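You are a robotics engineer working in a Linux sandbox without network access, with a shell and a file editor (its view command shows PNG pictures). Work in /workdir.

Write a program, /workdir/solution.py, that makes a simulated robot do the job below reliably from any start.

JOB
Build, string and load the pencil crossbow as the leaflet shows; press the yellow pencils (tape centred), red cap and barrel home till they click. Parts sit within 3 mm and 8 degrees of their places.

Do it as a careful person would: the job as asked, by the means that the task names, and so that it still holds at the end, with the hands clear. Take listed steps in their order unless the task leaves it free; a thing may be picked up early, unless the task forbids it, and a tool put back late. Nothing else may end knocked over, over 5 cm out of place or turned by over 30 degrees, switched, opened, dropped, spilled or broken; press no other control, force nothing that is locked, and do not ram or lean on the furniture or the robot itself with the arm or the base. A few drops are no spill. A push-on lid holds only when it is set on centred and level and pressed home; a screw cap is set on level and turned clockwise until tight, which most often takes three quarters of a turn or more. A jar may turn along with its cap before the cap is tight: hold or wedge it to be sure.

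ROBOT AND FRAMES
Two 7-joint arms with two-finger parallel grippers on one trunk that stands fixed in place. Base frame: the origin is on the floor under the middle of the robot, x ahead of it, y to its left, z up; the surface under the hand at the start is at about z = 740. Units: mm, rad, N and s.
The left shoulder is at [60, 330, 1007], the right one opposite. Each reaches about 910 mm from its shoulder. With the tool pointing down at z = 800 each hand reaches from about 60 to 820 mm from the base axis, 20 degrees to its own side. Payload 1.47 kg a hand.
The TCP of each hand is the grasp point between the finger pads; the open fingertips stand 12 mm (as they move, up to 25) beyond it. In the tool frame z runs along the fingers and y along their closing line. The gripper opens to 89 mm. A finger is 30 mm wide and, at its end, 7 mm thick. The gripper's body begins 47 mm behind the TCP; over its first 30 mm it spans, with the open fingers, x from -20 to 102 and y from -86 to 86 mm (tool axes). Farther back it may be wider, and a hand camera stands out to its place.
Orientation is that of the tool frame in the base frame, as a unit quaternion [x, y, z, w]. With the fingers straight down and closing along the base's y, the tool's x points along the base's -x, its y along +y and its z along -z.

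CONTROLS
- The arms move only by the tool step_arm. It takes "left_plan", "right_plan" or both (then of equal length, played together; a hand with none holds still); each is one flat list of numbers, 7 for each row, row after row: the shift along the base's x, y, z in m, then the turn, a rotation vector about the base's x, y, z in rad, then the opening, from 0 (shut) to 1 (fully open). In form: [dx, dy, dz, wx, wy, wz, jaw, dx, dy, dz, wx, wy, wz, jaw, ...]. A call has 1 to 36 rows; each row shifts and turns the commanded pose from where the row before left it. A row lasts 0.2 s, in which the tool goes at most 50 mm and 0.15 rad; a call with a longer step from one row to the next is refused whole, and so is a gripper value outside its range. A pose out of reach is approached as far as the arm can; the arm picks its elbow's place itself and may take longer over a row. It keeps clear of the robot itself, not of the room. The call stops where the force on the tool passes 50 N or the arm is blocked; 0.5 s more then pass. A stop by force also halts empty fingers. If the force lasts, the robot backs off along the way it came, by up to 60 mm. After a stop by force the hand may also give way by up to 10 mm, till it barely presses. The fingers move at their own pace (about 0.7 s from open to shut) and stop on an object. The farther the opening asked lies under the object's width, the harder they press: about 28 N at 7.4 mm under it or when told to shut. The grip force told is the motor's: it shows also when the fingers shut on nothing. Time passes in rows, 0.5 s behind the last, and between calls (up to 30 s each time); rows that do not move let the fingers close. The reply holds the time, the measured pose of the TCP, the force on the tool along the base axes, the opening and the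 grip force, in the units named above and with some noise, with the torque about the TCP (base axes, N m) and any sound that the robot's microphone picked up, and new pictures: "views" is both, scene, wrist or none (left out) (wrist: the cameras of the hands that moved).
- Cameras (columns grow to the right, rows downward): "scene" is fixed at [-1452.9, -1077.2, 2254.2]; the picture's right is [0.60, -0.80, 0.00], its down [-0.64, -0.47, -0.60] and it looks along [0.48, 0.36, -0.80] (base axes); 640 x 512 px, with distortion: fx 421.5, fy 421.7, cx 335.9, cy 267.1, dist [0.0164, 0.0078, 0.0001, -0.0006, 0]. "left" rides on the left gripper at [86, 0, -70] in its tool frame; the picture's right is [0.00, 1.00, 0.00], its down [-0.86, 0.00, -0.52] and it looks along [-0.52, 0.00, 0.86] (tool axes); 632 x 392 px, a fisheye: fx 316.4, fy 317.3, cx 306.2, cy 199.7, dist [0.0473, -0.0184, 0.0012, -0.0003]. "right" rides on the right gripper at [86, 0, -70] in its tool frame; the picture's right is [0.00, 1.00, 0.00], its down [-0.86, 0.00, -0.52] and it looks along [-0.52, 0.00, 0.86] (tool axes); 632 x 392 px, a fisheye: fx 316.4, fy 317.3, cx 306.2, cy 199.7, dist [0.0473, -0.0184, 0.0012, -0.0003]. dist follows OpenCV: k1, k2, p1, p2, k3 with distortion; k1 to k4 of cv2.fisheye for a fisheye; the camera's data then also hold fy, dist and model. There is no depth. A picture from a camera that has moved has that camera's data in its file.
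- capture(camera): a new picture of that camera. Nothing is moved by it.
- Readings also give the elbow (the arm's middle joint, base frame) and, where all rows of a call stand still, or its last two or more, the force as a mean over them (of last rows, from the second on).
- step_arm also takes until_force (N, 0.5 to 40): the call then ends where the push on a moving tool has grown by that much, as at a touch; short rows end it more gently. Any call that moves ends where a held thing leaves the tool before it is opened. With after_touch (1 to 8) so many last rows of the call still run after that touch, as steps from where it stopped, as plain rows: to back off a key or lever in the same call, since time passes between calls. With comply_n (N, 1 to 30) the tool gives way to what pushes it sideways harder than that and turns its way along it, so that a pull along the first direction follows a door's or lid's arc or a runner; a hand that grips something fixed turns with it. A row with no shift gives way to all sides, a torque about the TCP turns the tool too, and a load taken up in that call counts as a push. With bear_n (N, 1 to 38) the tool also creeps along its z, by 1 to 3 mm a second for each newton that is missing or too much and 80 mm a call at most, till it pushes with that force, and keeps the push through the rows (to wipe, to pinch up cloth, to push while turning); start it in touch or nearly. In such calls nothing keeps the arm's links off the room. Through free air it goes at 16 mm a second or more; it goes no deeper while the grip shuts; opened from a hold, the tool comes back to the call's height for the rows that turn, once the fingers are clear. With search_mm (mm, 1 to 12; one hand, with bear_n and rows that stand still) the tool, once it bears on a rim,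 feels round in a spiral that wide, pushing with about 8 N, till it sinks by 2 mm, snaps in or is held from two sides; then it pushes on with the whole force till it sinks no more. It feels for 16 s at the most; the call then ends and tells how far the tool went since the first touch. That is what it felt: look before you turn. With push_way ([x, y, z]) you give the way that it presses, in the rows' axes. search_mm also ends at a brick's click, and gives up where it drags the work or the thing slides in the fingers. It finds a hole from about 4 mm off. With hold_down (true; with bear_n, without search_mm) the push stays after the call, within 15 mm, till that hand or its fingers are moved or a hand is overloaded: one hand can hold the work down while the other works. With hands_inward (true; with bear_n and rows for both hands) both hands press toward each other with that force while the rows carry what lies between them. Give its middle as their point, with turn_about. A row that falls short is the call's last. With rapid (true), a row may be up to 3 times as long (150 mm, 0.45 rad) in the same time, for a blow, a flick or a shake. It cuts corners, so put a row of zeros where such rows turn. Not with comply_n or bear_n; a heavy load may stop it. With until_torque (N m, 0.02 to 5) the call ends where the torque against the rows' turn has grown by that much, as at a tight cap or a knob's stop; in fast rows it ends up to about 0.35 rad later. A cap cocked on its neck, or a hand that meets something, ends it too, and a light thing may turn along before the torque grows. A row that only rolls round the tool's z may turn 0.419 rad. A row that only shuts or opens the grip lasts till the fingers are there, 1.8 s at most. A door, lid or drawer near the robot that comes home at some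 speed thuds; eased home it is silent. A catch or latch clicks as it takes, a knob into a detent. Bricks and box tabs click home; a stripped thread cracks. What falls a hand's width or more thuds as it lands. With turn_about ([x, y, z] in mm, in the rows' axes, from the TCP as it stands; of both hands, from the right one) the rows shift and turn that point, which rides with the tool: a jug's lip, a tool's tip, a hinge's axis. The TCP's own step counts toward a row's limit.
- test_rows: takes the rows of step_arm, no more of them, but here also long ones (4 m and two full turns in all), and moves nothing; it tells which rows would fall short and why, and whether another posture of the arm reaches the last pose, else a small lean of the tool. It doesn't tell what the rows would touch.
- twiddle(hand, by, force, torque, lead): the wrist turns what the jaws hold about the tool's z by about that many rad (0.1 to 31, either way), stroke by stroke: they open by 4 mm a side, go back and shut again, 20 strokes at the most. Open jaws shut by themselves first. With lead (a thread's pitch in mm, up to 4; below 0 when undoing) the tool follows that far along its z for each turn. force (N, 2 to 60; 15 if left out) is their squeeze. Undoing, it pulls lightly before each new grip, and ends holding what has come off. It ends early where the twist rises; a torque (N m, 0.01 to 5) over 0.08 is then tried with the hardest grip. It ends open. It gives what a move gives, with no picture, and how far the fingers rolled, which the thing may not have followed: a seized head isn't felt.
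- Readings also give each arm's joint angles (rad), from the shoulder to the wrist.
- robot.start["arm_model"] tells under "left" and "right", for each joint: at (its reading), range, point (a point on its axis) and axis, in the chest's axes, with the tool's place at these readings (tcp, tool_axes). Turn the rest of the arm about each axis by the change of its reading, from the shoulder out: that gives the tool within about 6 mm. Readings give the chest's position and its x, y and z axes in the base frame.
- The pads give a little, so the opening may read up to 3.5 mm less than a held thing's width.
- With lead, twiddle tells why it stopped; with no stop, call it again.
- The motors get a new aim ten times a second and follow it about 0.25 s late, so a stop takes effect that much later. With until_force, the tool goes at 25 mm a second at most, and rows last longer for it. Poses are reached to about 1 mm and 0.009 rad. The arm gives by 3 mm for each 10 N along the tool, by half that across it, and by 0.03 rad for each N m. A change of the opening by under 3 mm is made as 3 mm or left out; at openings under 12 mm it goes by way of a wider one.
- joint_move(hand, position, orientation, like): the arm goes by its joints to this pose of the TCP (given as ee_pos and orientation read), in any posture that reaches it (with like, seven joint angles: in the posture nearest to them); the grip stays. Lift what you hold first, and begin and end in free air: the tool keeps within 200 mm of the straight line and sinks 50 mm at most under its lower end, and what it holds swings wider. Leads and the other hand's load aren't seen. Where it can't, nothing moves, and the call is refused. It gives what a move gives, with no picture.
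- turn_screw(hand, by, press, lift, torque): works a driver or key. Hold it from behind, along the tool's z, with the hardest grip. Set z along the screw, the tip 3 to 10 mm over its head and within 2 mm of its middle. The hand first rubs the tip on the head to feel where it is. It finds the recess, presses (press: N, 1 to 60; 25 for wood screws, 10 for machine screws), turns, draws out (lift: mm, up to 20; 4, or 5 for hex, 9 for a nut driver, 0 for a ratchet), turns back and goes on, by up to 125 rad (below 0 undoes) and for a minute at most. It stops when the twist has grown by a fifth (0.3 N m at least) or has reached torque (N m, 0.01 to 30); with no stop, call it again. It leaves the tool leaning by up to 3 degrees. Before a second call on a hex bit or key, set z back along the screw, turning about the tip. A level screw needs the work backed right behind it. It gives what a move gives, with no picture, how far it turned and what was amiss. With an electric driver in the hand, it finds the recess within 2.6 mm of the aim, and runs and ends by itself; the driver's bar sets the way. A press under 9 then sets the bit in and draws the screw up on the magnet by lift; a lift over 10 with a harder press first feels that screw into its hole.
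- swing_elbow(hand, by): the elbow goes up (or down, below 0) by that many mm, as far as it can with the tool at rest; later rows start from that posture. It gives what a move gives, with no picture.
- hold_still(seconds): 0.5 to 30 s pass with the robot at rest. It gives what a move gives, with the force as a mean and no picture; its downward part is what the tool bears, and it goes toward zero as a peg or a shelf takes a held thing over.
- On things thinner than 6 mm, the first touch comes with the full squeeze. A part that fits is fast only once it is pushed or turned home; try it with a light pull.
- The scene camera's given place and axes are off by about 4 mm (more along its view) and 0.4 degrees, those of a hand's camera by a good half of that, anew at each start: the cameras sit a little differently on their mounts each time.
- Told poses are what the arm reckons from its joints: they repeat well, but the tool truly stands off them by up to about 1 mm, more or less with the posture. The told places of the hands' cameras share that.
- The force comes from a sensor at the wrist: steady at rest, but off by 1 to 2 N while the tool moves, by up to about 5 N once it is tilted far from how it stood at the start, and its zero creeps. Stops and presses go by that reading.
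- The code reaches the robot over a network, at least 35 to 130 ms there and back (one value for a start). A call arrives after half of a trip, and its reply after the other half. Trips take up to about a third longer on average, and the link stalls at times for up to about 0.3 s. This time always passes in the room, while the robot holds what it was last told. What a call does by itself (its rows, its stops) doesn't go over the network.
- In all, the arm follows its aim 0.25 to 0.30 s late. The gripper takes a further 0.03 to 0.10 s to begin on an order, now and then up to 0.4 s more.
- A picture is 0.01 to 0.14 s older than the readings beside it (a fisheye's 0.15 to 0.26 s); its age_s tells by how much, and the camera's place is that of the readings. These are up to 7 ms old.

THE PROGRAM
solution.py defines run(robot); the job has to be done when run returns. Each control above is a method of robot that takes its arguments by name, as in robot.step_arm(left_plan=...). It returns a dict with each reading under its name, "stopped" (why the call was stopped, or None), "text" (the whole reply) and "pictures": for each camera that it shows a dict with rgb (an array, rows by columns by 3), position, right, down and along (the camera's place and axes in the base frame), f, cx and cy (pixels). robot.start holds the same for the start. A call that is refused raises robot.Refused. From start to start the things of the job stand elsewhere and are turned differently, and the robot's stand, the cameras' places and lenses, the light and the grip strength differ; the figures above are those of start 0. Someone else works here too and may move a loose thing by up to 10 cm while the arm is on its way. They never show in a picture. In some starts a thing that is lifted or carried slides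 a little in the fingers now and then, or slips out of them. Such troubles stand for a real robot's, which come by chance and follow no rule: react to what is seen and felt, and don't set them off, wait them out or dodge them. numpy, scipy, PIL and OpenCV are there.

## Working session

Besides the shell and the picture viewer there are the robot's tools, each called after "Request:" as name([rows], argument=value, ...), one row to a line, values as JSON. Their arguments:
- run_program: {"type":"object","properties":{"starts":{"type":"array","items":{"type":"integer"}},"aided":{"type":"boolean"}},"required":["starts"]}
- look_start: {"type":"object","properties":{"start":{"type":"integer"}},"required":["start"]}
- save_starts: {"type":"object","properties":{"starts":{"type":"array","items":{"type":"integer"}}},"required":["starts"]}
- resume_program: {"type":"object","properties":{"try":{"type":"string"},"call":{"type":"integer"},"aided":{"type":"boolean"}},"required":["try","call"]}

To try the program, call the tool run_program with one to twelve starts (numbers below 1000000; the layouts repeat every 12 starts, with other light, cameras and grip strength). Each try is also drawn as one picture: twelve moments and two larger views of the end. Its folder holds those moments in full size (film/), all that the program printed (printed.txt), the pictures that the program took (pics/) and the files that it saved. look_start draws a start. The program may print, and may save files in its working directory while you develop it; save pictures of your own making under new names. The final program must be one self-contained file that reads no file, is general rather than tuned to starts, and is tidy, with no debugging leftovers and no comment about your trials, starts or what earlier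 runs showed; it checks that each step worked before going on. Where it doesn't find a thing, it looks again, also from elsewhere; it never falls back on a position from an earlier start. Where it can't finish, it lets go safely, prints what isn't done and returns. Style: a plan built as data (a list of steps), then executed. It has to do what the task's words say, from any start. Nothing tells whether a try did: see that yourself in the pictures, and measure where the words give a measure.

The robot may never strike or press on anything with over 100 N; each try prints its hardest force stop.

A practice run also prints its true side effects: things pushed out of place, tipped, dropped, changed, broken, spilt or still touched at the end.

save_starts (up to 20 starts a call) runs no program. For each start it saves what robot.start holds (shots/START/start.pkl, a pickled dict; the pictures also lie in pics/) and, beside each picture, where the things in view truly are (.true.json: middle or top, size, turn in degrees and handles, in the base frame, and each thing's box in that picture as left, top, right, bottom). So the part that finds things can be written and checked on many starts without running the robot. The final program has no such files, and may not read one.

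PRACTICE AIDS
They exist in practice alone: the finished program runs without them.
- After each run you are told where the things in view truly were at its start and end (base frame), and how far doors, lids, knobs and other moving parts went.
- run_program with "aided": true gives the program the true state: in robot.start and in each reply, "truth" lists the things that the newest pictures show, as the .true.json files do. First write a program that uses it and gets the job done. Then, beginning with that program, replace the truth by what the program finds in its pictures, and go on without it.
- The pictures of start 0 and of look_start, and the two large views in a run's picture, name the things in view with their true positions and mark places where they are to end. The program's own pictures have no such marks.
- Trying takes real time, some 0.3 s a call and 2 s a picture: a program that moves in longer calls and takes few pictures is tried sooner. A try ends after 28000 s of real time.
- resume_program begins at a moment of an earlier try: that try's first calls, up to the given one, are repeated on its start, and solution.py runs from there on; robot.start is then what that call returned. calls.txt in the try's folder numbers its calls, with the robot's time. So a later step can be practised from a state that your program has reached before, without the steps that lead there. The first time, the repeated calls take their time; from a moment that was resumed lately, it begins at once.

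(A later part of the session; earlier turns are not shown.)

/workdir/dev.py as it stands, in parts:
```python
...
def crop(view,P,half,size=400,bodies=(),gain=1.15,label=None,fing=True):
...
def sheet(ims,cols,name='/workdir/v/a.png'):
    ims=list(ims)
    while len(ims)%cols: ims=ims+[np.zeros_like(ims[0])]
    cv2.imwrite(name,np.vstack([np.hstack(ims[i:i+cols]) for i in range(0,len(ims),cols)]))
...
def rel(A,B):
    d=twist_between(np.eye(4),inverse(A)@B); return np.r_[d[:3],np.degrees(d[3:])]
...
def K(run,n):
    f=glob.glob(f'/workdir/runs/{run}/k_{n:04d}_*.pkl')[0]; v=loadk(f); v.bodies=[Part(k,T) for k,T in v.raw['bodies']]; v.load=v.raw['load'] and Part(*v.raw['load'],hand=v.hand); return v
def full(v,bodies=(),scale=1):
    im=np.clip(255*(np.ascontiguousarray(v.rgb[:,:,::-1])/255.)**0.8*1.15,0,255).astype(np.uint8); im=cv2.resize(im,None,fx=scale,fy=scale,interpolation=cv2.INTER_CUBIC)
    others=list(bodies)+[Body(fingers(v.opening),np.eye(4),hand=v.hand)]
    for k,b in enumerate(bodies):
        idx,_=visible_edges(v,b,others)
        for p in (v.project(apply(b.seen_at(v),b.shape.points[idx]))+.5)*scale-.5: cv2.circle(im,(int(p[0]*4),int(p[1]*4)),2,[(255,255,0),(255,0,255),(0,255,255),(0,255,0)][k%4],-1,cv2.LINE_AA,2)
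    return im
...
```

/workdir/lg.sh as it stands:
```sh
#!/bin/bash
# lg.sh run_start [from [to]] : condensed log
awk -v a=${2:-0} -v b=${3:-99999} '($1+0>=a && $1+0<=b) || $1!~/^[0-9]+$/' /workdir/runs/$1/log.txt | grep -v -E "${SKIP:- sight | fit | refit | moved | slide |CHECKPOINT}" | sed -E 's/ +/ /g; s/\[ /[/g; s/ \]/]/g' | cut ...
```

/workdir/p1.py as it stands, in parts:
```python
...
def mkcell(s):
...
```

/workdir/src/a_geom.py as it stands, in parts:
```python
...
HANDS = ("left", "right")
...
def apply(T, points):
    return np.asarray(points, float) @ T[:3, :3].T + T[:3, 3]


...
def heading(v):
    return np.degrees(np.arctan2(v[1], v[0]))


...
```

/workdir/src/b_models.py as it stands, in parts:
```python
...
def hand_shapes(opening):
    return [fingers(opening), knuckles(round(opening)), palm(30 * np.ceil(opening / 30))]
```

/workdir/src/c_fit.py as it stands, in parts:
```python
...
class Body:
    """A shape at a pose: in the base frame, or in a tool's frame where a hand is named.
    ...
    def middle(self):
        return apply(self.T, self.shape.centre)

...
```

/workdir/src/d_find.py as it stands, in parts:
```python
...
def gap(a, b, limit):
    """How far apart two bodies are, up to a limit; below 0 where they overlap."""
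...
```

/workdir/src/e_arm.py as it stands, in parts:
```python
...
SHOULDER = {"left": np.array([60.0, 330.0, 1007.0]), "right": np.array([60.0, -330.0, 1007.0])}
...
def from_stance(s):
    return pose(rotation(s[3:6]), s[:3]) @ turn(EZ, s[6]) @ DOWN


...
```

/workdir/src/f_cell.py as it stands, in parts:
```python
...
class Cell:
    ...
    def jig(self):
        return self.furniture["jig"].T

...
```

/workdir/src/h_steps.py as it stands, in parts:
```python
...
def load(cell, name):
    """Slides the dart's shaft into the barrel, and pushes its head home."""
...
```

Request:
resume_program(try="020_start0", call=728, aided=true)

```text
start 0: the program ran to its end; ended at 1633 s after 462 calls; force stops 2, the hardest at 50 N; side effects: none; picture: runs/022_start0/film.png
truly, at the start (base frame, mm): crossbow jig middle [391.0, 184.0, 774.0], turned -94.0 degrees; stock pencil middle [384.0, 457.0, 765.0], turned 2.0 degrees; stock pencil middle [385.0, 417.0, 765.0], turned 2.0 degrees; cross saddle middle [350.0, -267.0, 750.0], turned -61.0 degrees; wound band middle [530.0, 202.0, 746.0], turned -32.0 degrees; wound band middle [405.0, -88.0, 755.0], turned -90.0 degrees; banded clothes peg middle [334.0, -55.0, 763.0], turned 116.0 degrees; string tip middle [333.0, 24.0, 751.0], turned 16.0 degrees; string tip middle [350.0, -7.0, 763.0], turned 101.0 degrees; eraser-tipped dart middle [320.0, 375.0, 766.0], turned -178.0 degrees; taped pencil middle [382.0, 537.0, 765.0], turned -88.0 degrees; taped pencil middle [383.0, 497.0, 765.0], turned -88.0 degrees; cross cap middle [551.0, -160.0, 754.0], turned 111.0 degrees; short barrel middle [446.0, 378.0, 765.0], turned 2.0 degrees; clip board middle [400.0, -103.0, 750.0],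 turned -90.0 degrees; bowstring middle [327.0, 5.0, 753.0]
truly, at the end (base frame, mm): crossbow jig middle [392.0, 184.0, 774.0], turned -93.0 degrees; stock pencil middle [388.0, 259.0, 791.0], turned -85.0 degrees; stock pencil middle [396.0, 260.0, 791.0], turned -85.0 degrees; cross saddle middle [389.0, 143.0, 800.0], turned -1.0 degrees; wound band middle [345.0, 137.0, 798.0], turned 93.0 degrees; wound band middle [435.0, 147.0, 806.0], turned -86.0 degrees; banded clothes peg middle [386.0, 341.0, 765.0], turned -87.0 degrees; string tip middle [420.0, 102.0, 780.0], turned -22.0 degrees; string tip middle [307.0, 143.0, 777.0], turned -171.0 degrees; eraser-tipped dart middle [320.0, 376.0, 766.0], turned -179.0 degrees; taped pencil middle [344.0, 142.0, 798.0], turned -87.0 degrees; taped pencil middle [380.0, 138.0, 801.0], turned -87.0 degrees; cross cap middle [423.0, 91.0, 795.0], turned -109.0 degrees; short barrel middle [420.0, 67.0, 776.0], turned -109.0 degrees; pencil board middle [374.0, 457.0, 753.0], turned -88.0 degrees; bowstring middle [369.0, 139.0, 791.0]
900 FAILURE the string can't be led that way thread_on>mount>bring>carry_slowly
1041 FAILURE the left tip is not in its place thread_on>verify
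1070 FAILURE the tip can't be gripped as it lies thread_on>mount>fetch>restage
1115 FAILURE the tip can't be gripped as it lies thread_on>mount>fetch>restage
1124 FAILURE the tip can't be gripped as it lies thread_on>mount>fetch>restage
1177 FAILURE the tip can't be gripped as it lies thread_on>mount>fetch>restage
1186 FAILURE the tip can't be gripped as it lies thread_on>mount>fetch>restage
Stopped because the tip can't be gripped as it lies. Not done: thread_on left tip; load dart; confirm right band; confirm left band; confirm right tip; confirm left tip; confirm peg
calls 1190 cpu 225
```

```bash
cd /workdir; W=220 ./lg.sh 022_start0 826 1075
```

```text
 829 verify right tip [0.09 0.4 -0.37 0.01 -0.43 -0.21] [0.81, 0.81] ERR [0.04 -0.34 -0.56] true yaw -94.0 tilt 0
 829 STEP thread_on left tip 0 1054.2
 844 studied tip [350.87 225.65 780.36] tilt 0.4 yaw 96.4 0.78 ERR [-0.13 -0.35 0.36] true yaw 6.0 tilt 0
 844 choose tip 168 336 1 1 left cost 1.27 w 6.2 open 17.2 drop 0.0 tip [-5.45 -0. 13.99] lean 0>0 yaw 58>-145 seatcost 0.0
 850 last look [-0.23 0.06 0. -0.03 -0.01 0.] 0.8 0.78
 857 picked [-0.93 0.1 0.28 0.41 -0.26 0.03] opening 5.7 width 6.2 force [0. -0.4 0.2]
 867 lowered [0.05 1. 0.58 0.07 0.32 -0.15] touch
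 881 studied tip [333.11 245.04 782.1] tilt 7.6 yaw -105.1 0.81 ERR [0.11 0.04 0.1] true yaw 165.0 tilt 8
 881 choose tip 4188 791 2 1 right cost 1.15 w 23 open 34 drop 0.0 tip [0.91 0. -6.94] lean 0>7 yaw -105>176 seatcost 0.0
 890 last look [0.19 -0.29 0.03 -0.01 -0.03 -0.] 0.78 0.81
 897 picked [-0.16 0.39 -0.27 0.18 -0.33 -0.42] opening 23.2 width 23 force [-0.1 0.9 -0.5]
 900 FAILURE the string can't be led that way thread_on>mount>bring>carry_slowly
 900 STEP thread_on left tip 1 1160.3
 908 lowered [0.1 -0.25 2.44 0.02 -0.11 -0.23] touch
 930 studied tip [260.52 238.12 754.9] tilt 1.8 yaw 133.4 0.82 ERR [-0.48 0.12 -0.1] true yaw 43.0 tilt 2
 930 choose tip 168 336 2 1 right cost 1.05 w 6.2 open 17.2 drop 0.0 tip [-5.45 -0. 13.99] lean 2>0 yaw 114>-125 seatcost 0.0
 939 last look [-0.13 0.31 0. -0.03 -0.02 0.03] 0.79 0.82
 943 picked [0.24 -0.29 -0.2 -0.17 -0.16 0.11] opening 5.7 width 6.2 force [0.1 1. -0.8]
 953 lowered [-0.25 -0.47 0.05 0.09 0.24 -0.16] touch
 969 studied tip [332.5 247.17 780.52] tilt 0.0 yaw -106.7 0.78 ERR [0.5 0.17 0.52] true yaw 163.0 tilt 0
 969 choose tip 4188 793 6 1 right cost 1.33 w 23 open 34 drop 0.0 tip [0. 0. -5.5] lean 0>0 yaw -107>176 seatcost 0.0
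 978 last look [0.51 -0.39 -0. -0. -0.07 -0.04] 0.81 0.78
 985 picked [-0.3 0.15 0.68 0.07 -0.09 0.54] opening 23.2 width 23 force [-0.2 1.2 -0.3]
 989 led [-2.7 1.8 -1.2]
 989 hold 3.0 [-150. -50. 29.76] [344.51 297.11 793.53 -0.21 -0.16 0. -45.]
 995 # 1319.8 {'heard': 'pop, pop'}
 996 held [-0.45 -0.3 -0.2 -0.21 0.36 -0.33] [-9.3 -2.2 22.7]
 997 in hand [-0.41 -0.13 -0.08 0. 0.08 0.] 0.78 slid [0.94 -0.11 -1.74 0. 0.93 0.01] 0.82 ERR [-0.59 0.18 0.34] true yaw 86.0 tilt 1
 997 guides -0.23 [-0. 0.] [0.35, 0.27]
1002 touch [0.38 0.01 8.05 -0.22 0.18 -0.21] True
1005 # 1330.0 {'heard': 'pop'}
1007 # 1332.2 {'stopped': 'stopped in row 2 (right hand): the force on the tool passed its limit at 50 N (the readings are from after the stop); the commanded pose is now the measured one'}
1009 # 1334.3 {'stopped': 'stopped in row 2 (right hand): the force on the tool passed its limit at 50 N (the readings are from after the stop); the commanded pose is now the measured one'}
1041 verify left tip [-7.84 -1.13 0.27 0.04 2.68 -0.04] [0.09, 0.25] ERR [51.43 16.27 1.09] true yaw 64.0 tilt 85
1041 FAILURE the left tip is not in its place thread_on>verify
1041 STEP thread_on left tip 2 1374.5
1070 studied tip [306.54 142.19 777.7] tilt 90.5 yaw 88.3 0.65 ERR [-0.46 -0.81 0.7] true yaw -171.0 tilt 90
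1070 choose tip 12520 86454 1117 0 None
1070 FAILURE the tip can't be gripped as it lies thread_on>mount>fetch>restage
1070 STEP thread_on left tip 3 1429.1
```

View /workdir/runs/022_start0/film.png

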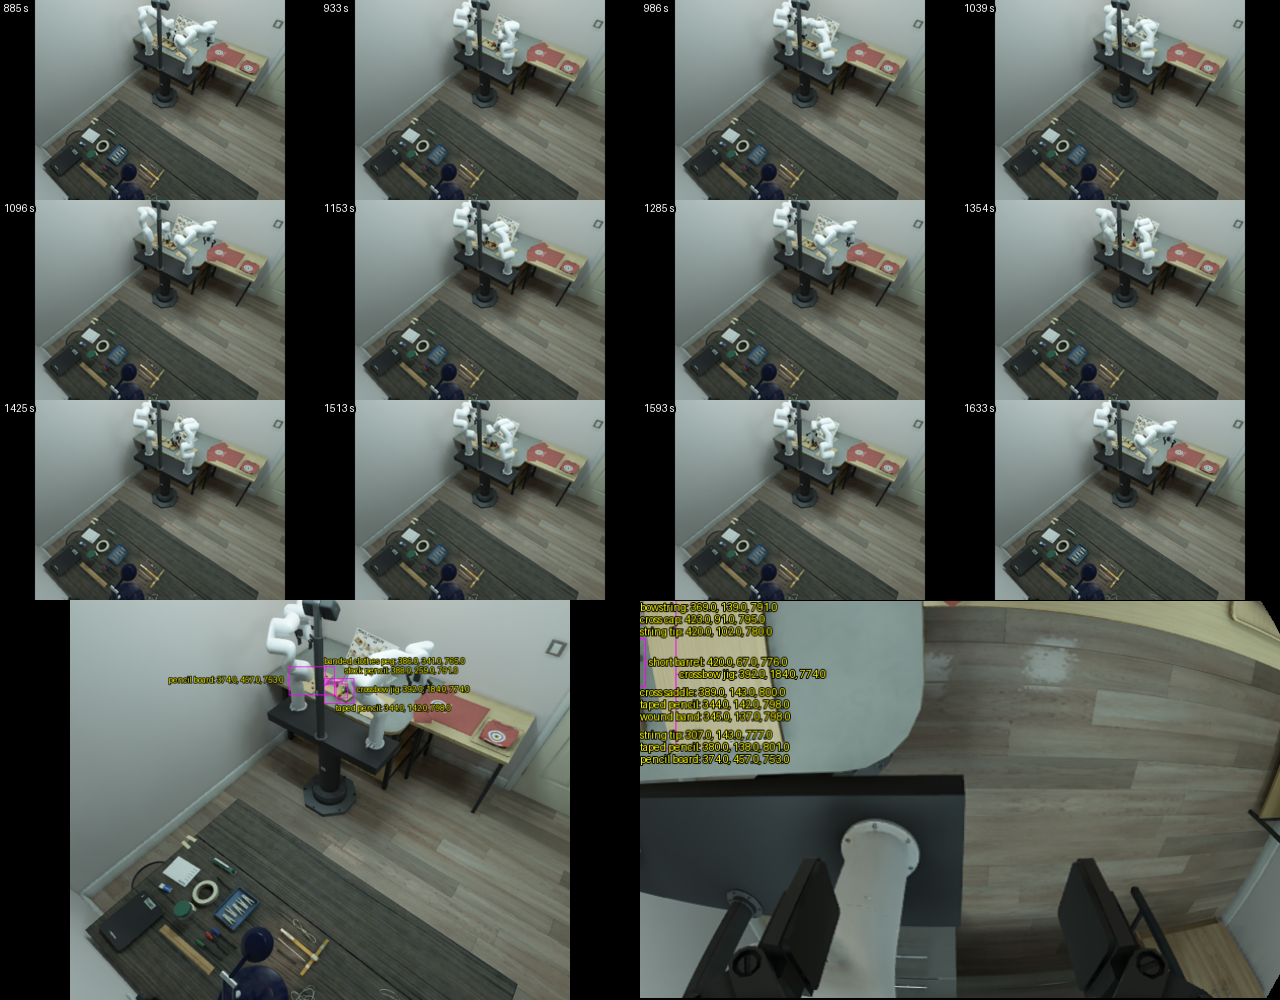

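```bash
cd /workdir && sed -n 80,140p dev.py; ls runs/022_start0/ | grep -E "k_(08[4-9]|09|10[0-7])"; sed -n '984,1012p' runs/022_start0/calls.txt | cut -c1-250; W=200 ./lg.sh 020_start0 850 900; cat runs/022_start0/printed.txt | tail -20
```

```text
    d=twist_between(np.eye(4),inverse(A)@B); return np.r_[d[:3],np.degrees(d[3:])]
def log(*a): print(*a) if VERB else None
VERB=0
def K(run,n):
    f=glob.glob(f'/workdir/runs/{run}/k_{n:04d}_*.pkl')[0]; v=loadk(f); v.bodies=[Part(k,T) for k,T in v.raw['bodies']]; v.load=v.raw['load'] and Part(*v.raw['load'],hand=v.hand); return v
def full(v,bodies=(),scale=1):
    im=np.clip(255*(np.ascontiguousarray(v.rgb[:,:,::-1])/255.)**0.8*1.15,0,255).astype(np.uint8); im=cv2.resize(im,None,fx=scale,fy=scale,interpolation=cv2.INTER_CUBIC)
    others=list(bodies)+[Body(fingers(v.opening),np.eye(4),hand=v.hand)]
    for k,b in enumerate(bodies):
        idx,_=visible_edges(v,b,others)
        for p in (v.project(apply(b.seen_at(v),b.shape.points[idx]))+.5)*scale-.5: cv2.circle(im,(int(p[0]*4),int(p[1]*4)),2,[(255,255,0),(255,0,255),(0,255,255),(0,255,0)][k%4],-1,cv2.LINE_AA,2)
    return im
def held(v,half=30,size=330,over=True):
    return crop(v,apply(v.tool(),[0,0,fingertip(v.opening)-5]),half,size,[v.load] if over and v.load else [])
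k_0841_study.pkl
k_0844_study.pkl
k_0850_lastlook.pkl
k_0875_study.pkl
k_0878_study.pkl
k_0881_study.pkl
k_0890_lastlook.pkl
k_0918_study.pkl
k_0921_study.pkl
k_0924_study.pkl
k_0927_study.pkl
k_0930_study.pkl
k_0939_lastlook.pkl
k_0963_study.pkl
k_0966_study.pkl
k_0969_study.pkl
k_0978_lastlook.pkl
k_0997_sightload.pkl
k_1027_finishslide.pkl
k_1038_verify.pkl
k_1041_verify.pkl
k_1044_study.pkl
k_1047_study.pkl
k_1050_study.pkl
k_1055_study.pkl
k_1058_study.pkl
k_1061_study.pkl
k_1064_study.pkl
k_1067_study.pkl
k_1070_study.pkl
k_1079_survey.pkl
984 1299.8 s step_arm
985 1301.2 s step_arm
986 1302.6 s step_arm
987 1303.6 s step_arm
988 1303.7 s test_rows
989 1309.3 s step_arm
990 1311.2 s step_arm
991 1314.8 s joint_move
992 1314.9 s test_rows
993 1316.3 s step_arm
994 1317.9 s step_arm
995 1319.8 s step_arm
996 1322.0 s step_arm
997 1322.1 s capture
998 1323.3 s step_arm
999 1324.3 s step_arm
1000 1325.3 s step_arm
1001 1326.5 s step_arm
1002 1327.2 s step_arm
1003 1328.0 s step_arm
1004 1329.2 s step_arm
1005 1330.0 s step_arm
1006 1331.2 s step_arm
1007 1332.2 s step_arm
1008 1333.4 s step_arm
1009 1334.3 s step_arm
1010 1335.5 s step_arm
1011 1336.9 s step_arm
1012 1338.3 s step_arm
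 852 picked [-0.14 0.11 0.49 0.1 -0.24 -0.01] opening 23.2 width 23 force [-0.4 0.8 -0.2]
 856 hold 1.6 [-150. -68. 26.] [330.2 293.29 790.61 0. 0. -0. 180.]
 863 held [0.57 0.16 -0.14 0.23 0. -0.11] [-6.1 0.7 14.8]
 864 FAILURE the jig is not where it was thread_on>mount>enter>sight_load
 864 STEP thread_on left tip 1 1079.0
 877 lowered [0.37 -0.07 0.27 -0.01 0.23 -0.11] touch
900 FAILURE the string can't be led that way thread_on>mount>bring>carry_slowly
1041 FAILURE the left tip is not in its place thread_on>verify
1070 FAILURE the tip can't be gripped as it lies thread_on>mount>fetch>restage
1115 FAILURE the tip can't be gripped as it lies thread_on>mount>fetch>restage
1124 FAILURE the tip can't be gripped as it lies thread_on>mount>fetch>restage
1177 FAILURE the tip can't be gripped as it lies thread_on>mount>fetch>restage
1186 FAILURE the tip can't be gripped as it lies thread_on>mount>fetch>restage
Stopped because the tip can't be gripped as it lies. Not done: thread_on left tip; load dart; confirm right band; confirm left band; confirm right tip; confirm left tip; confirm peg
calls 1190 cpu 225
```

```bash
cd /workdir && export OMP_NUM_THREADS=1 && cat > t.py <<'EOF'
from dev import *
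a=K('022_start0',997); b=K('022_start0',978); c=K('022_start0',1027)
print(b.raw['truth'] and [(t['name'],t['centre'],t.get('yaw'),t.get('tilt')) for t in b.raw['truth']])
print([(t['name'],t['centre'],t.get('yaw'),t.get('tilt')) for t in a.raw['truth']])
sheet([full(b,scale=2),full(a,scale=2)],1)
EOF
python t.py
```

```text
[('crossbow jig', [391.0, 184.0, 774.0], -94.0, 0), ('stock pencil', [388.0, 203.0, 804.0], -94.0, 0), ('stock pencil', [396.0, 202.0, 804.0], -94.0, 0), ('cross saddle', [388.0, 140.0, 798.0], -4.0, 0), ('wound band', [334.0, 143.0, 796.0], 86.0, 0), ('wound band', [441.0, 136.0, 796.0], -94.0, 0), ('banded clothes peg', [398.0, 288.0, 811.0], -93.0, 0), ('string tip', [332.0, 247.0, 780.0], 163.0, 0), ('string tip', [309.0, 145.0, 804.0], -94.0, 4), ('eraser-tipped dart', [320.0, 375.0, 766.0], -178.0, 0), ('taped pencil', [388.0, 144.0, 797.0], -94.0, 0), ('taped pencil', [388.0, 135.0, 797.0], -94.0, 0), ('cross cap', [387.0, 121.0, 810.0], -94.0, 0), ('short barrel', [385.0, 91.0, 815.0], -94.0, 17), ('bowstring', [318.0, 182.0, 789.0], None, None), ('pencil board', [374.0, 457.0, 753.0], -88.0, 0)]
[('crossbow jig', [391.0, 184.0, 774.0], -94.0, 0), ('stock pencil', [388.0, 203.0, 805.0], -94.0, 2), ('stock pencil', [396.0, 203.0, 805.0], -94.0, 2), ('cross saddle', [388.0, 140.0, 801.0], -4.0, 2), ('wound band', [345.0, 140.0, 798.0], 90.0, 5), ('wound band', [442.0, 139.0, 802.0], -90.0, 6), ('banded clothes peg', [398.0, 289.0, 809.0], -93.0, 2), ('string tip', [473.0, 133.0, 822.0], 86.0, 1), ('string tip', [309.0, 141.0, 805.0], -87.0, 7), ('eraser-tipped dart', [320.0, 375.0, 766.0], -178.0, 0), ('taped pencil', [388.0, 144.0, 800.0], -91.0, 6), ('taped pencil', [388.0, 136.0, 800.0], -91.0, 3), ('cross cap', [387.0, 122.0, 814.0], -94.0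, 2), ('short barrel', [385.0, 92.0, 820.0], -94.0, 16), ('bowstring', [374.0, 138.0, 811.0], None, None), ('pencil board', [374.0, 457.0, 753.0], -88.0, 0)]
```

View /workdir/v/a.png

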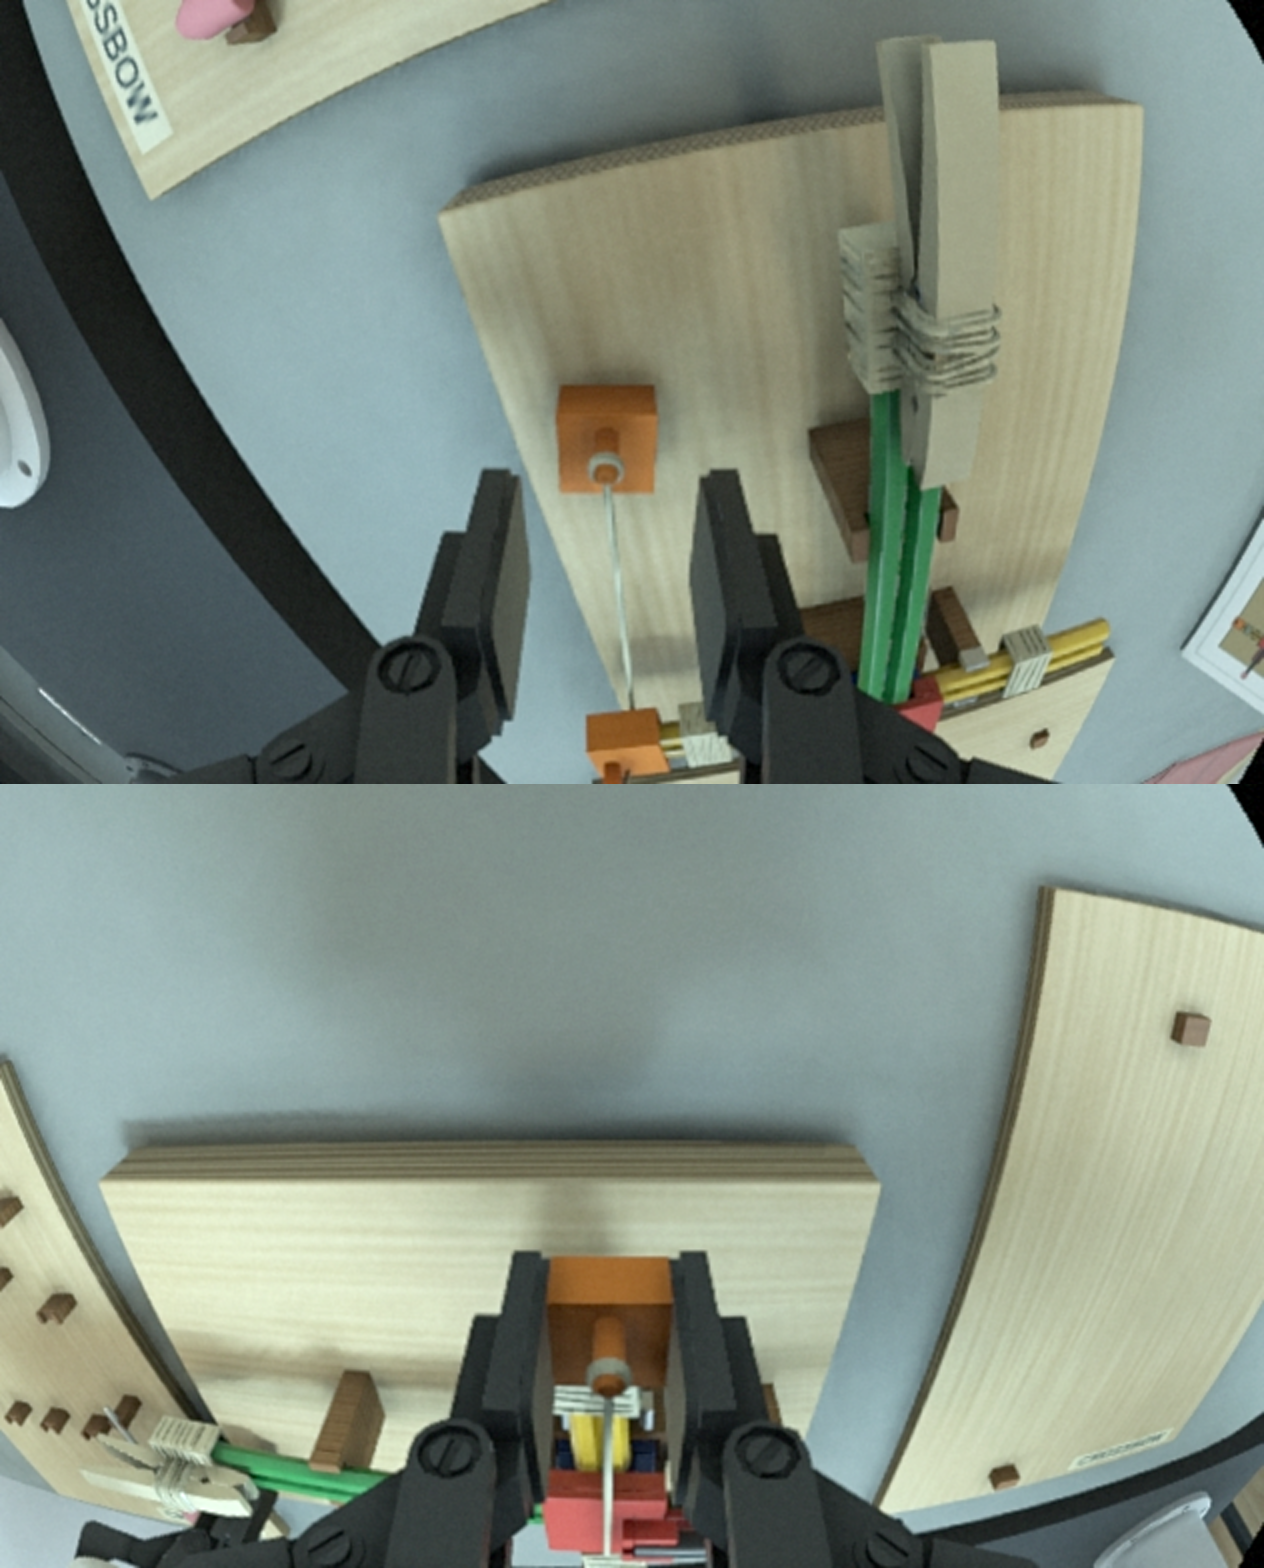

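```bash
cd /workdir && export OMP_NUM_THREADS=1 && cat > t.py <<'EOF'
from dev import *
a=K('022_start0',997)
T=from_stance(np.array([344.51,297.11,793.53,-0.21,-0.16,0,-45]))
for b in a.bodies:
    print(b.kind,[round(gap(Body(s,T),b,30),1) for s in hand_shapes(0)])
peg=[b for b in a.bodies if b.kind=='peg'][0]
sheet([crop(a,peg.middle()+[-20,0,0],70,640),crop(a,peg.middle()+[-20,0,0],70,640,[Body(s,T) for s in hand_shapes(0)]+[peg])],2)
EOF
python t.py
```

```text
jig [np.float64(-0.1), np.float64(8.0), 30]
rack [np.float64(28.7), np.float64(29.3), 30]
tray [30, 30, 30]
leaflet [30, 30, 30]
saddle [30, 30, 30]
yellow [30, 30, 30]
yellow [30, 30, 30]
green [np.float64(28.1), np.float64(27.1), 30]
green [np.float64(22.3), np.float64(21.3), 30]
cap [30, 30, 30]
band [30, 30, 30]
band [30, 30, 30]
peg [np.float64(19.5), np.float64(14.6), np.float64(14.8)]
barrel [30, 30, 30]
tip [30, 30, 30]
dart [30, 30, 30]
```

View /workdir/v/a.png

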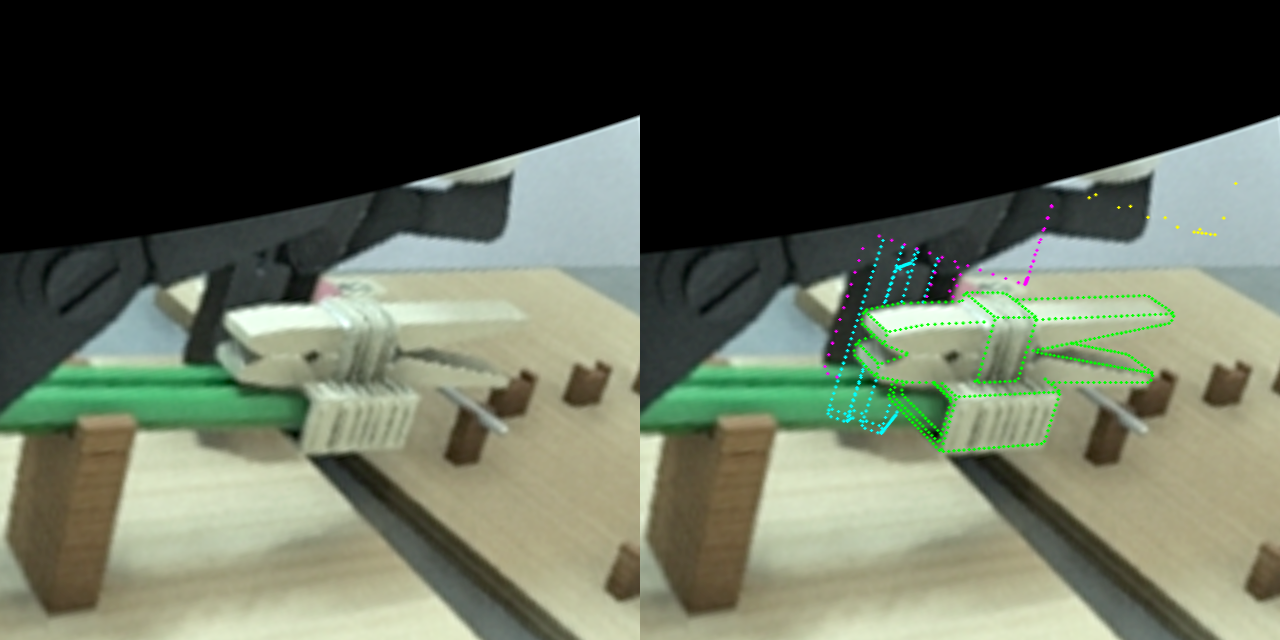

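```bash
cd /workdir && grep -l "pop" runs/*/log.txt; grep -h -B6 -A6 "pop" runs/020_start0/log.txt | grep -v -E " sight | fit " | sed -E 's/ +/ /g' | cut -c1-200 | head -70; export OMP_NUM_THREADS=1; cat > t.py <<'EOF'
from dev import *
for run,ns in (('020_start0',(728,1060)),('022_start0',(800,1000))):
  for f in sorted(glob.glob(f'runs/{run}/k_*')):
    n=int(f.split('_')[-2])
    if ns[0]<n<ns[1] and f[-9:]!='study.pkl':
        t=pickle.load(open(f,'rb'))['truth']
        print(n,f.split('_')[-1][:6],' '.join(f"{x['name'].split()[-1][:4]}{[int(c) for c in x['centre']]}t{x.get('tilt')}".replace(' ','') for x in t if x['name'].split()[-1] in('jig','saddle','band','tip') or 'taped' in x['name']))
EOF
python t.py
```

```text
runs/020_start0/log.txt
runs/022_start0/log.txt
1101 studied tip [334.49 198.87 781.88] tilt 7.2 yaw -95.8 0.76 ERR [ 0.49 -0.13 -0.12] true yaw 174.0 tilt 7
1101 choose tip final 949 23 1 right cost 1.80 w 23 open 34 drop 0.0 tip [ 0. 0. -4.] lean 7>0 yaw -96>179 seatcost 0.0
1110 last look [ 0.46 -0.31 0.03 0.02 -0.06 -0.02] 0.72 0.76
1115 picked [ 0.55 0.59 -0.3 -0. -0. 0.13] opening 22.8 width 23 force [1.6 1.1 1.1]
1119 hold 1.4 [-150. -68. 26.] [331.76 286.93 790.61 -0. -0. 0. -45. ]
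1120 # 1412.1 {'heard': 'pop, pop'}
1126 held [-0.22 0.22 -0.43 0.11 -0.04 0.13] [-5.5 0.7 14.9]
1127 refit jig 0.61 419
1127 moved jig [ 0.11 -0.78 0. -0. 0. -0.08]
1127 in hand [ 1.06 -0.07 0.04 -0.01 -0. 0.01] 0.63 slid [ 1.21 -0.08 0.13 -0.01 -0.77 0. ] 0.63 view [-0.01 0. -0.02] ERR [ 0.76 -0.65 -0.16] true yaw 89.0 tilt 1
1127 guides -0.03 [-0. -0.04] [0.34, 0.28]
1132 touch [-0.29 0.66 -3.31 0.22 0.11 -0.21] True
746 pick.p jig[391,184,774]t0 sadd[388,140,798]t0 band[334,143,796]t0 band[442,136,796]t0 tip[333,24,751]t90 tip[350,-7,763]t0 penc[388,144,797]t0 penc[388,135,797]t0
762 standt jig[391,184,774]t0 sadd[388,140,798]t0 band[334,143,796]t0 band[442,136,796]t0 tip[344,211,780]t0 tip[344,223,896]t1 penc[388,144,797]t0 penc[388,135,797]t0
765 standt jig[391,184,774]t0 sadd[388,140,798]t0 band[334,143,796]t0 band[442,136,796]t0 tip[344,211,780]t0 tip[346,268,859]t1 penc[388,144,797]t0 penc[388,135,797]t0
775 sightl jig[391,184,774]t0 sadd[388,140,798]t0 band[334,143,796]t0 band[442,136,796]t0 tip[344,211,780]t0 tip[303,145,824]t0 penc[388,144,797]t0 penc[388,135,797]t0
818 verify jig[391,184,774]t0 sadd[388,140,798]t0 band[334,143,796]t0 band[442,136,796]t0 tip[344,211,780]t0 tip[309,145,804]t0 penc[388,144,797]t0 penc[388,135,797]t0
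821 verify jig[391,184,774]t0 sadd[388,140,798]t0 band[334,143,796]t0 band[442,136,796]t0 tip[344,211,780]t0 tip[309,145,804]t0 penc[388,144,797]t0 penc[388,135,797]t0
845 pick.p jig[391,184,774]t0 sadd[388,140,798]t0 band[334,143,796]t0 band[442,136,796]t0 tip[344,211,780]t0 tip[309,145,804]t0 penc[388,144,797]t0 penc[388,135,797]t0
864 sightl jig[397,181,774]t0 sadd[397,136,798]t0 band[351,137,796]t0 band[449,135,796]t0 tip[469,135,824]t1 tip[317,137,804]t4 penc[396,140,797]t0 penc[396,132,797]t0
888 survey jig[397,181,774]t0 sadd[396,136,798]t0 band[351,137,796]t0 band[449,135,796]t0 tip[334,213,780]t0 tip[317,137,804]t3 penc[396,140,797]t0 penc[396,132,797]t0
891 survey jig[397,181,774]t0 sadd[396,136,798]t0 band[351,137,796]t0 band[449,135,796]t0 tip[334,213,780]t0 tip[317,137,804]t3 penc[396,140,797]t0 penc[396,132,797]t0
895 survey jig[397,181,774]t0 sadd[396,136,798]t0 band[351,137,796]t0 band[449,135,796]t0 tip[334,213,780]t0 tip[317,137,804]t3 penc[396,140,797]t0 penc[396,132,797]t0
898 survey jig[397,181,774]t0 sadd[396,136,798]t0 band[351,137,796]t0 band[449,135,796]t0 tip[334,213,780]t0 tip[317,137,804]t3 penc[396,140,797]t0 penc[396,132,797]t0
906 survey jig[397,181,774]t0 sadd[396,136,798]t0 band[351,137,796]t0 band[449,135,796]t0 tip[334,213,780]t0 tip[317,137,804]t3 penc[396,140,797]t0 penc[396,132,797]t0
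909 survey jig[397,181,774]t0 sadd[396,136,798]t0 band[351,137,796]t0 band[449,135,796]t0 tip[334,213,780]t0 tip[317,137,804]t3 penc[396,140,797]t0 penc[396,132,797]t0
912 survey jig[397,181,774]t0 sadd[396,136,798]t0 band[351,137,796]t0 band[449,135,796]t0 tip[334,213,780]t0 tip[317,137,804]t3 penc[396,140,797]t0 penc[396,132,797]t0
915 survey jig[397,181,774]t0 sadd[396,136,798]t0 band[351,137,796]t0 band[449,135,796]t0 tip[334,213,780]t0 tip[317,137,804]t3 penc[396,140,797]t0 penc[396,132,797]t0
937 pick.p jig[397,181,774]t0 sadd[396,136,798]t0 band[351,137,796]t0 band[449,135,796]t0 tip[334,213,780]t0 tip[317,137,804]t3 penc[396,140,797]t0 penc[396,132,797]t0
952 sightl jig[397,181,774]t0 sadd[397,136,798]t0 band[352,137,796]t0 band[449,135,796]t1 tip[479,135,824]t3 tip[317,137,804]t5 penc[397,140,797]t0 penc[396,132,797]t0
815 finish jig[391,184,774]t0 sadd[388,140,798]t0 band[334,143,796]t0 band[441,136,796]t0 tip[351,226,780]t0 tip[309,145,804]t0 penc[388,144,797]t0 penc[388,135,797]t0
826 verify jig[391,184,774]t0 sadd[388,140,798]t0 band[334,143,796]t0 band[441,136,796]t0 tip[351,226,780]t0 tip[309,145,804]t0 penc[388,144,797]t0 penc[388,135,797]t0
829 verify jig[391,184,774]t0 sadd[388,140,798]t0 band[334,143,796]t0 band[441,136,796]t0 tip[351,226,780]t0 tip[309,145,804]t0 penc[388,144,797]t0 penc[388,135,797]t0
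850 lastlo jig[391,184,774]t0 sadd[388,140,798]t0 band[334,143,796]t0 band[441,136,796]t0 tip[351,226,780]t0 tip[309,145,804]t0 penc[388,144,797]t0 penc[388,135,797]t0
890 lastlo jig[391,184,774]t0 sadd[388,140,798]t0 band[334,143,796]t0 band[441,136,796]t0 tip[333,245,782]t8 tip[309,145,804]t3 penc[388,144,797]t0 penc[388,135,797]t0
939 lastlo jig[391,184,774]t0 sadd[388,140,798]t0 band[334,143,796]t0 band[441,136,796]t0 tip[261,238,755]t2 tip[309,145,804]t0 penc[388,144,797]t0 penc[388,135,797]t0
978 lastlo jig[391,184,774]t0 sadd[388,140,798]t0 band[334,143,796]t0 band[441,136,796]t0 tip[332,247,780]t0 tip[309,145,804]t4 penc[388,144,797]t0 penc[388,135,797]t0
997 sightl jig[391,184,774]t0 sadd[388,140,801]t2 band[345,140,798]t5 band[442,139,802]t6 tip[473,133,822]t1 tip[309,141,805]t7 penc[388,144,800]t6 penc[388,136,800]t3
```

```bash
cd /workdir && export OMP_NUM_THREADS=1 && ls runs/022_start0 | grep -E "k_0(7|8[0-3])" | tr '\n' ' '; cat > t.py <<'EOF'
from dev import *
ims=[]
for n in (775,815,826,829,878,881,966,969):
    v=K('022_start0',n)
    ims.append(crop(v,[315,155,795],42,400,label=n))
sheet(ims,4)
EOF
python t.py
```

```text
k_0736_study.pkl k_0739_study.pkl k_0742_study.pkl k_0746_lastlook.pkl k_0762_standtwin.pkl k_0765_standtwin.pkl k_0772_standtwin.pkl k_0775_standtwin.pkl k_0785_sightload.pkl k_0815_finishslide.pkl k_0826_verify.pkl k_0829_verify.pkl k_0838_study.pkl 
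```

View /workdir/v/a.png

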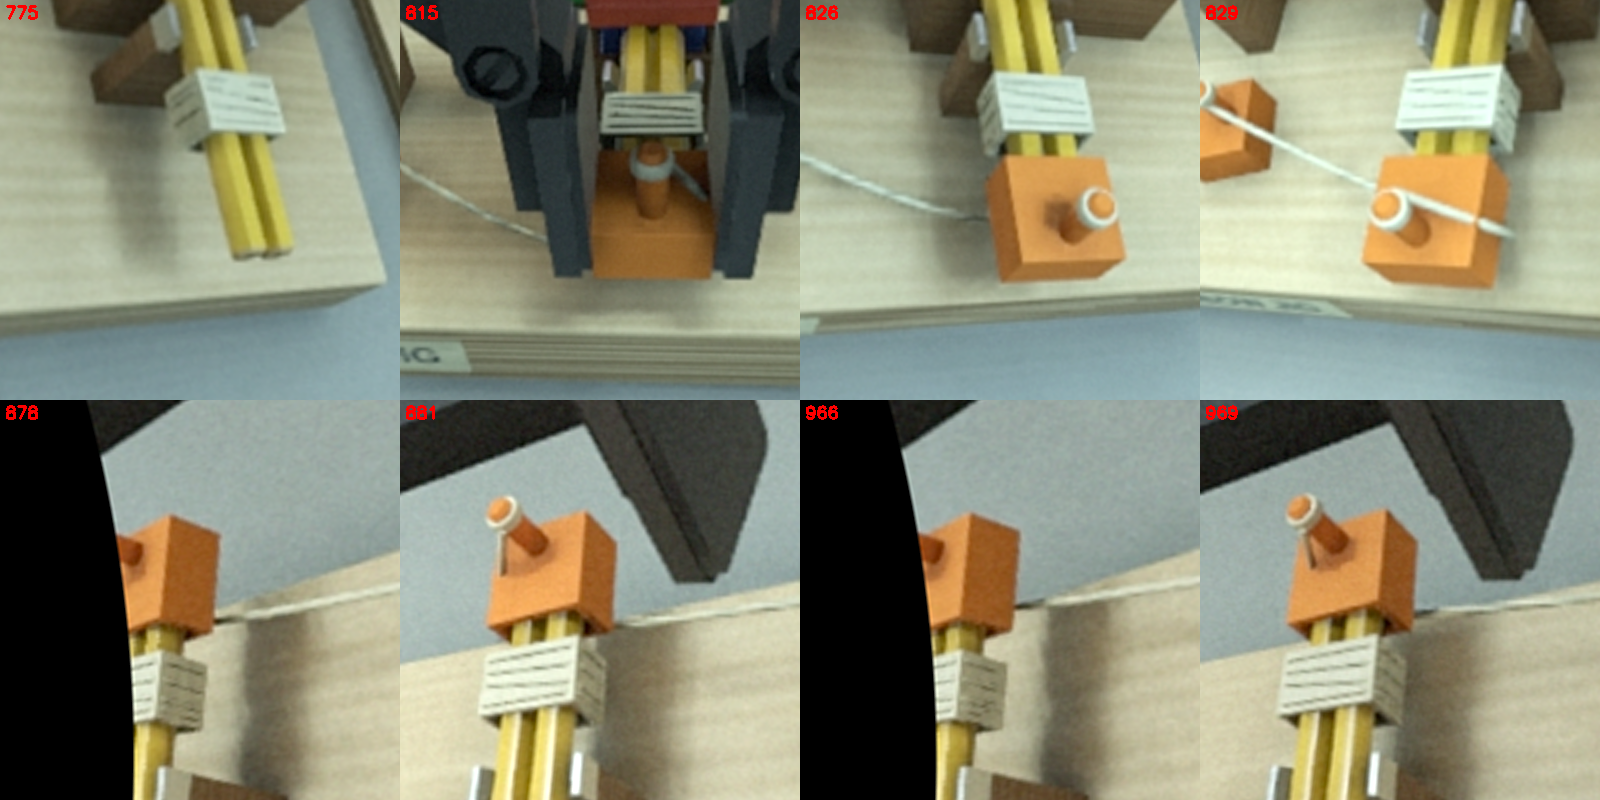

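```bash
cd /workdir && sed -n '895,910p' runs/022_start0/calls.txt | cut -c1-250; SKIP=zzz ./lg.sh 022_start0 897 909; SKIP=zzz ./lg.sh 022_start0 746 790 | grep -v -E " sight | fit "; cat p1.py
```

```text
895 1153.4 s step_arm
896 1154.4 s step_arm
897 1155.6 s step_arm
898 1157.0 s step_arm
899 1158.1 s step_arm
900 1160.3 s joint_move
901 1162.0 s step_arm
902 1162.1 s test_rows
903 1164.3 s step_arm
904 1165.5 s step_arm
905 1166.5 s step_arm
906 1167.6 s step_arm
907 1168.6 s step_arm
908 1170.6 s step_arm
909 1171.8 s step_arm
910 1173.1 s step_arm
 897 picked [-0.16 0.39 -0.27 0.18 -0.33 -0.42] opening 23.2 width 23 force [-0.1 0.9 -0.5]
 900 FAILURE the string can't be led that way thread_on>mount>bring>carry_slowly
 900 STEP thread_on left tip 1 1160.3
 908 lowered [0.1 -0.25 2.44 0.02 -0.11 -0.23] touch
 746 last look [-0.11 0.16 0. -0.03 -0.11 0.] 0.8 0.76
 753 picked [0.14 0.07 -0.56 -0.09 -0.24 0.05] opening 23.2 width 23 force [-0.4 1.2 -0.5]
 765 stood (array([9.89, -14.74, 3.98]), 119, np.float64(0.67), 'ERR [6.56 -2.17 -10.02] true yaw -13.0 tilt 0')
 775 stood (array([5.51, -12.95, 14.99]), 0, np.float64(0.76), 'ERR [0.19 -0.38 0.99] true yaw 17.0 tilt 0')
 777 hold 3.0 [-150. 50. 29.55] [452.5 289.93 793.33 -0.19 0.18 0. -135.]
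 784 held [-0.51 0.11 -0.19 0.36 0.19 -0.] [-7.8 -1.7 19.9]
 785 refit jig 0.58 418
 785 moved jig [0.3 -0.03 0. 0. 0. -0.08]
 785 in hand [-0.22 -0.01 -0.1 0. 0.03 0.] 0.73 slid [2.09 -0.04 -2.56 -0. 0.05 0.] 0.71 ERR [-0.22 -0.64 0.48] true yaw -94.0 tilt 0
 785 guides 0.02 [0.02 0.02] [0.61, 0.63]
 787 touch [-0.17 0.11 1.2 -0. -0.08 0.01] True
from dev import *
import dev
exec(open('/workdir/hx.py').read().split('class Proxy')[0].replace("def log(","def log_("),dev.__dict__)
dev.VERB=1
class Fake:
    Refused=KeyError
    def __init__(s,k): s.start=pickle.load(open(f'/workdir/shots/{k}/start.pkl','rb'))
def mkcell(s):
    cell=Cell(Fake(s),[k for k,_ in SEATS.values()])
    c=pickle.load(open(f'/workdir/v/cal{s}.pkl','rb'))
    for k,T in zip(('jig','rack','tray','leaflet'),c['T']): cell.furniture[k]=Part(k,T)
    for k,T,_ in pickle.load(open(f'/workdir/v/parts{s}.pkl','rb')): cell.loose.append(Part(k,T))
    for k in RODS:
        for t in truth(s):
            if t['name']==NAMES[k]: cell.loose.append(Part(k,shift(*t['centre'])@turn(EZ,t['yaw']+90*(k=='yellow'))@shift(*-SHAPES[k].centre)))
    return cell
if __name__=='__main__':
  for s in map(int,sys.argv[1:]):
    cell=mkcell(s); print('=== layout',s)
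    for action,name in PLAN:
        if action in (press,confirm): continue
        kind=SEATS[name][0]; G=goal(cell,name); t0=time.time()
        part=min((p for p in cell.loose if p.kind==kind),key=lambda p:np.linalg.norm(p.middle()-G[:3,3]))
        if action is lay: seat=Seat([G],HANDS,11*(kind in RODS),0)
        else:
            thread=THREADS[kind]; seat=Seat([out_from(G,thread,*at) for at in ((thread.rest,thread.rise),(thread.entry+4,0),(max(thread.stop,0),0))],thread.hands,0,0)
        c=choose(cell,part,[seat],True); print('      ^',name,'tilt',round(angle(part.T[:3,2],EZ)),'t',round(time.time()-t0,1))
        cell.loose.remove(part); cell.built[name]=Part(kind,G)
```

```bash
cd /workdir && export OMP_NUM_THREADS=1 && cat > t.py <<'EOF'
from p1 import *
for s in range(12):
    c=mkcell(s); J=c.jig(); t=c.furniture['tray'].T
    d=lambda p:[int(np.linalg.norm((p-SHOULDER[h])[:2])) for h in HANDS]
    print(s,'J',J[:2,3].round(),round(heading(J[:3,0])),'tray',t[:2,3].round(),'in jig',rel(J,t)[[0,1,5]].round(),'d tray',d(t[:3,3]),'stand',d(apply(J,[-105,-58,0])),'ltip',d(apply(J,[0,105,0])),'rtip',d(apply(J,[0,-105,0])),'rack',rel(J,c.furniture['rack'].T)[[0,1,5]].round(),'leaf',rel(J,c.furniture['leaflet'].T)[[0,1,5]].round())
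print(c.arms['left'].chain.range)
EOF
python t.py
```

```text
0 J [388. 139.] -94 tray [ 400. -104.] in jig [242.  29.   4.] d tray [551, 408] stand [289, 640] ltip [476, 632] rtip [289, 526] rack [-316.  -36.    6.] leaf [-57. 270.  84.]
1 J [514.  39.] -91 tray [ 501. -204.] in jig [243.  -9.   1.] d tray [692, 458] stand [439, 619] ltip [631, 668] rtip [453, 509] rack [-328.  -14.   17.] leaf [-36. 207.  94.]
2 J [469.  -4.] -92 tray [ 450. -253.] in jig [249.  -9.   3.] d tray [701, 397] stand [421, 560] ltip [615, 606] rtip [448, 448] rack [-312.   -9.   10.] leaf [-74. 219.  87.]
3 J [542.  86.] -76 tray [ 492. -143.] in jig [ 210. -105.  -16.] d tray [640, 471] stand [429, 643] ltip [623, 732] rtip [466, 545] rack [-339.   26.  -12.] leaf [  4. 194.  79.]
4 J [442.  88.] -95 tray [ 434. -182.] in jig [270.  15.   6.] d tray [634, 402] stand [358, 624] ltip [547, 636] rtip [362, 509] rack [-304.  -41.    8.] leaf [-82. 263.  97.]
5 J [624.  19.] -89 tray [ 576. -206.] in jig [223. -51.  -5.] d tray [743, 530] stand [544, 677] ltip [736, 754] rtip [555, 575] rack [-339.    6.    9.] leaf [-83. 208.  89.]
6 J [482.  47.] -91 tray [ 430. -195.] in jig [243. -47.  -2.] d tray [642, 394] stand [406, 606] ltip [599, 647] rtip [423, 494] rack [-317.  -12.    8.] leaf [-49. 221.  87.]
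7 J [448. 140.] -85 tray [425. -91.] in jig [229. -42.  -7.] d tray [557, 435] stand [333, 654] ltip [524, 686] rtip [345, 541] rack [-334.   19.  -11.] leaf [-32. 266.  80.]
8 J [390.  -9.] -97 tray [ 391. -262.] in jig [252.  31.   5.] d tray [678, 338] stand [364, 517] ltip [558, 532] rtip [397, 402] rack [-331.  -44.   11.] leaf [-88. 228.  94.]
9 J [487.  85.] -83 tray [ 450. -154.] in jig [232. -67.  -7.] d tray [621, 428] stand [386, 623] ltip [579, 682] rtip [414, 515] rack [-341.   16.    1.] leaf [ -5. 223.  88.]
10 J [478.  90.] -88 tray [ 429. -144.] in jig [232. -57.   0.] d tray [600, 413] stand [381, 632] ltip [573, 673] rtip [396, 520] rack [-336.    3.   10.] leaf [-27. 201.  90.]
11 J [416.  27.] -90 tray [ 395. -209.] in jig [236. -21.   0.] d tray [634, 356] stand [357, 549] ltip [551, 582] rtip [393, 436] rack [-327.  -18.   14.] leaf [-41. 241.  80.]
[[-3.05  3.05]
 [-2.02  2.06]
 [-3.05  3.05]
 [-0.05  3.16]
 [-3.05  3.05]
 [-1.66  3.11]
 [-3.05  3.05]]
```

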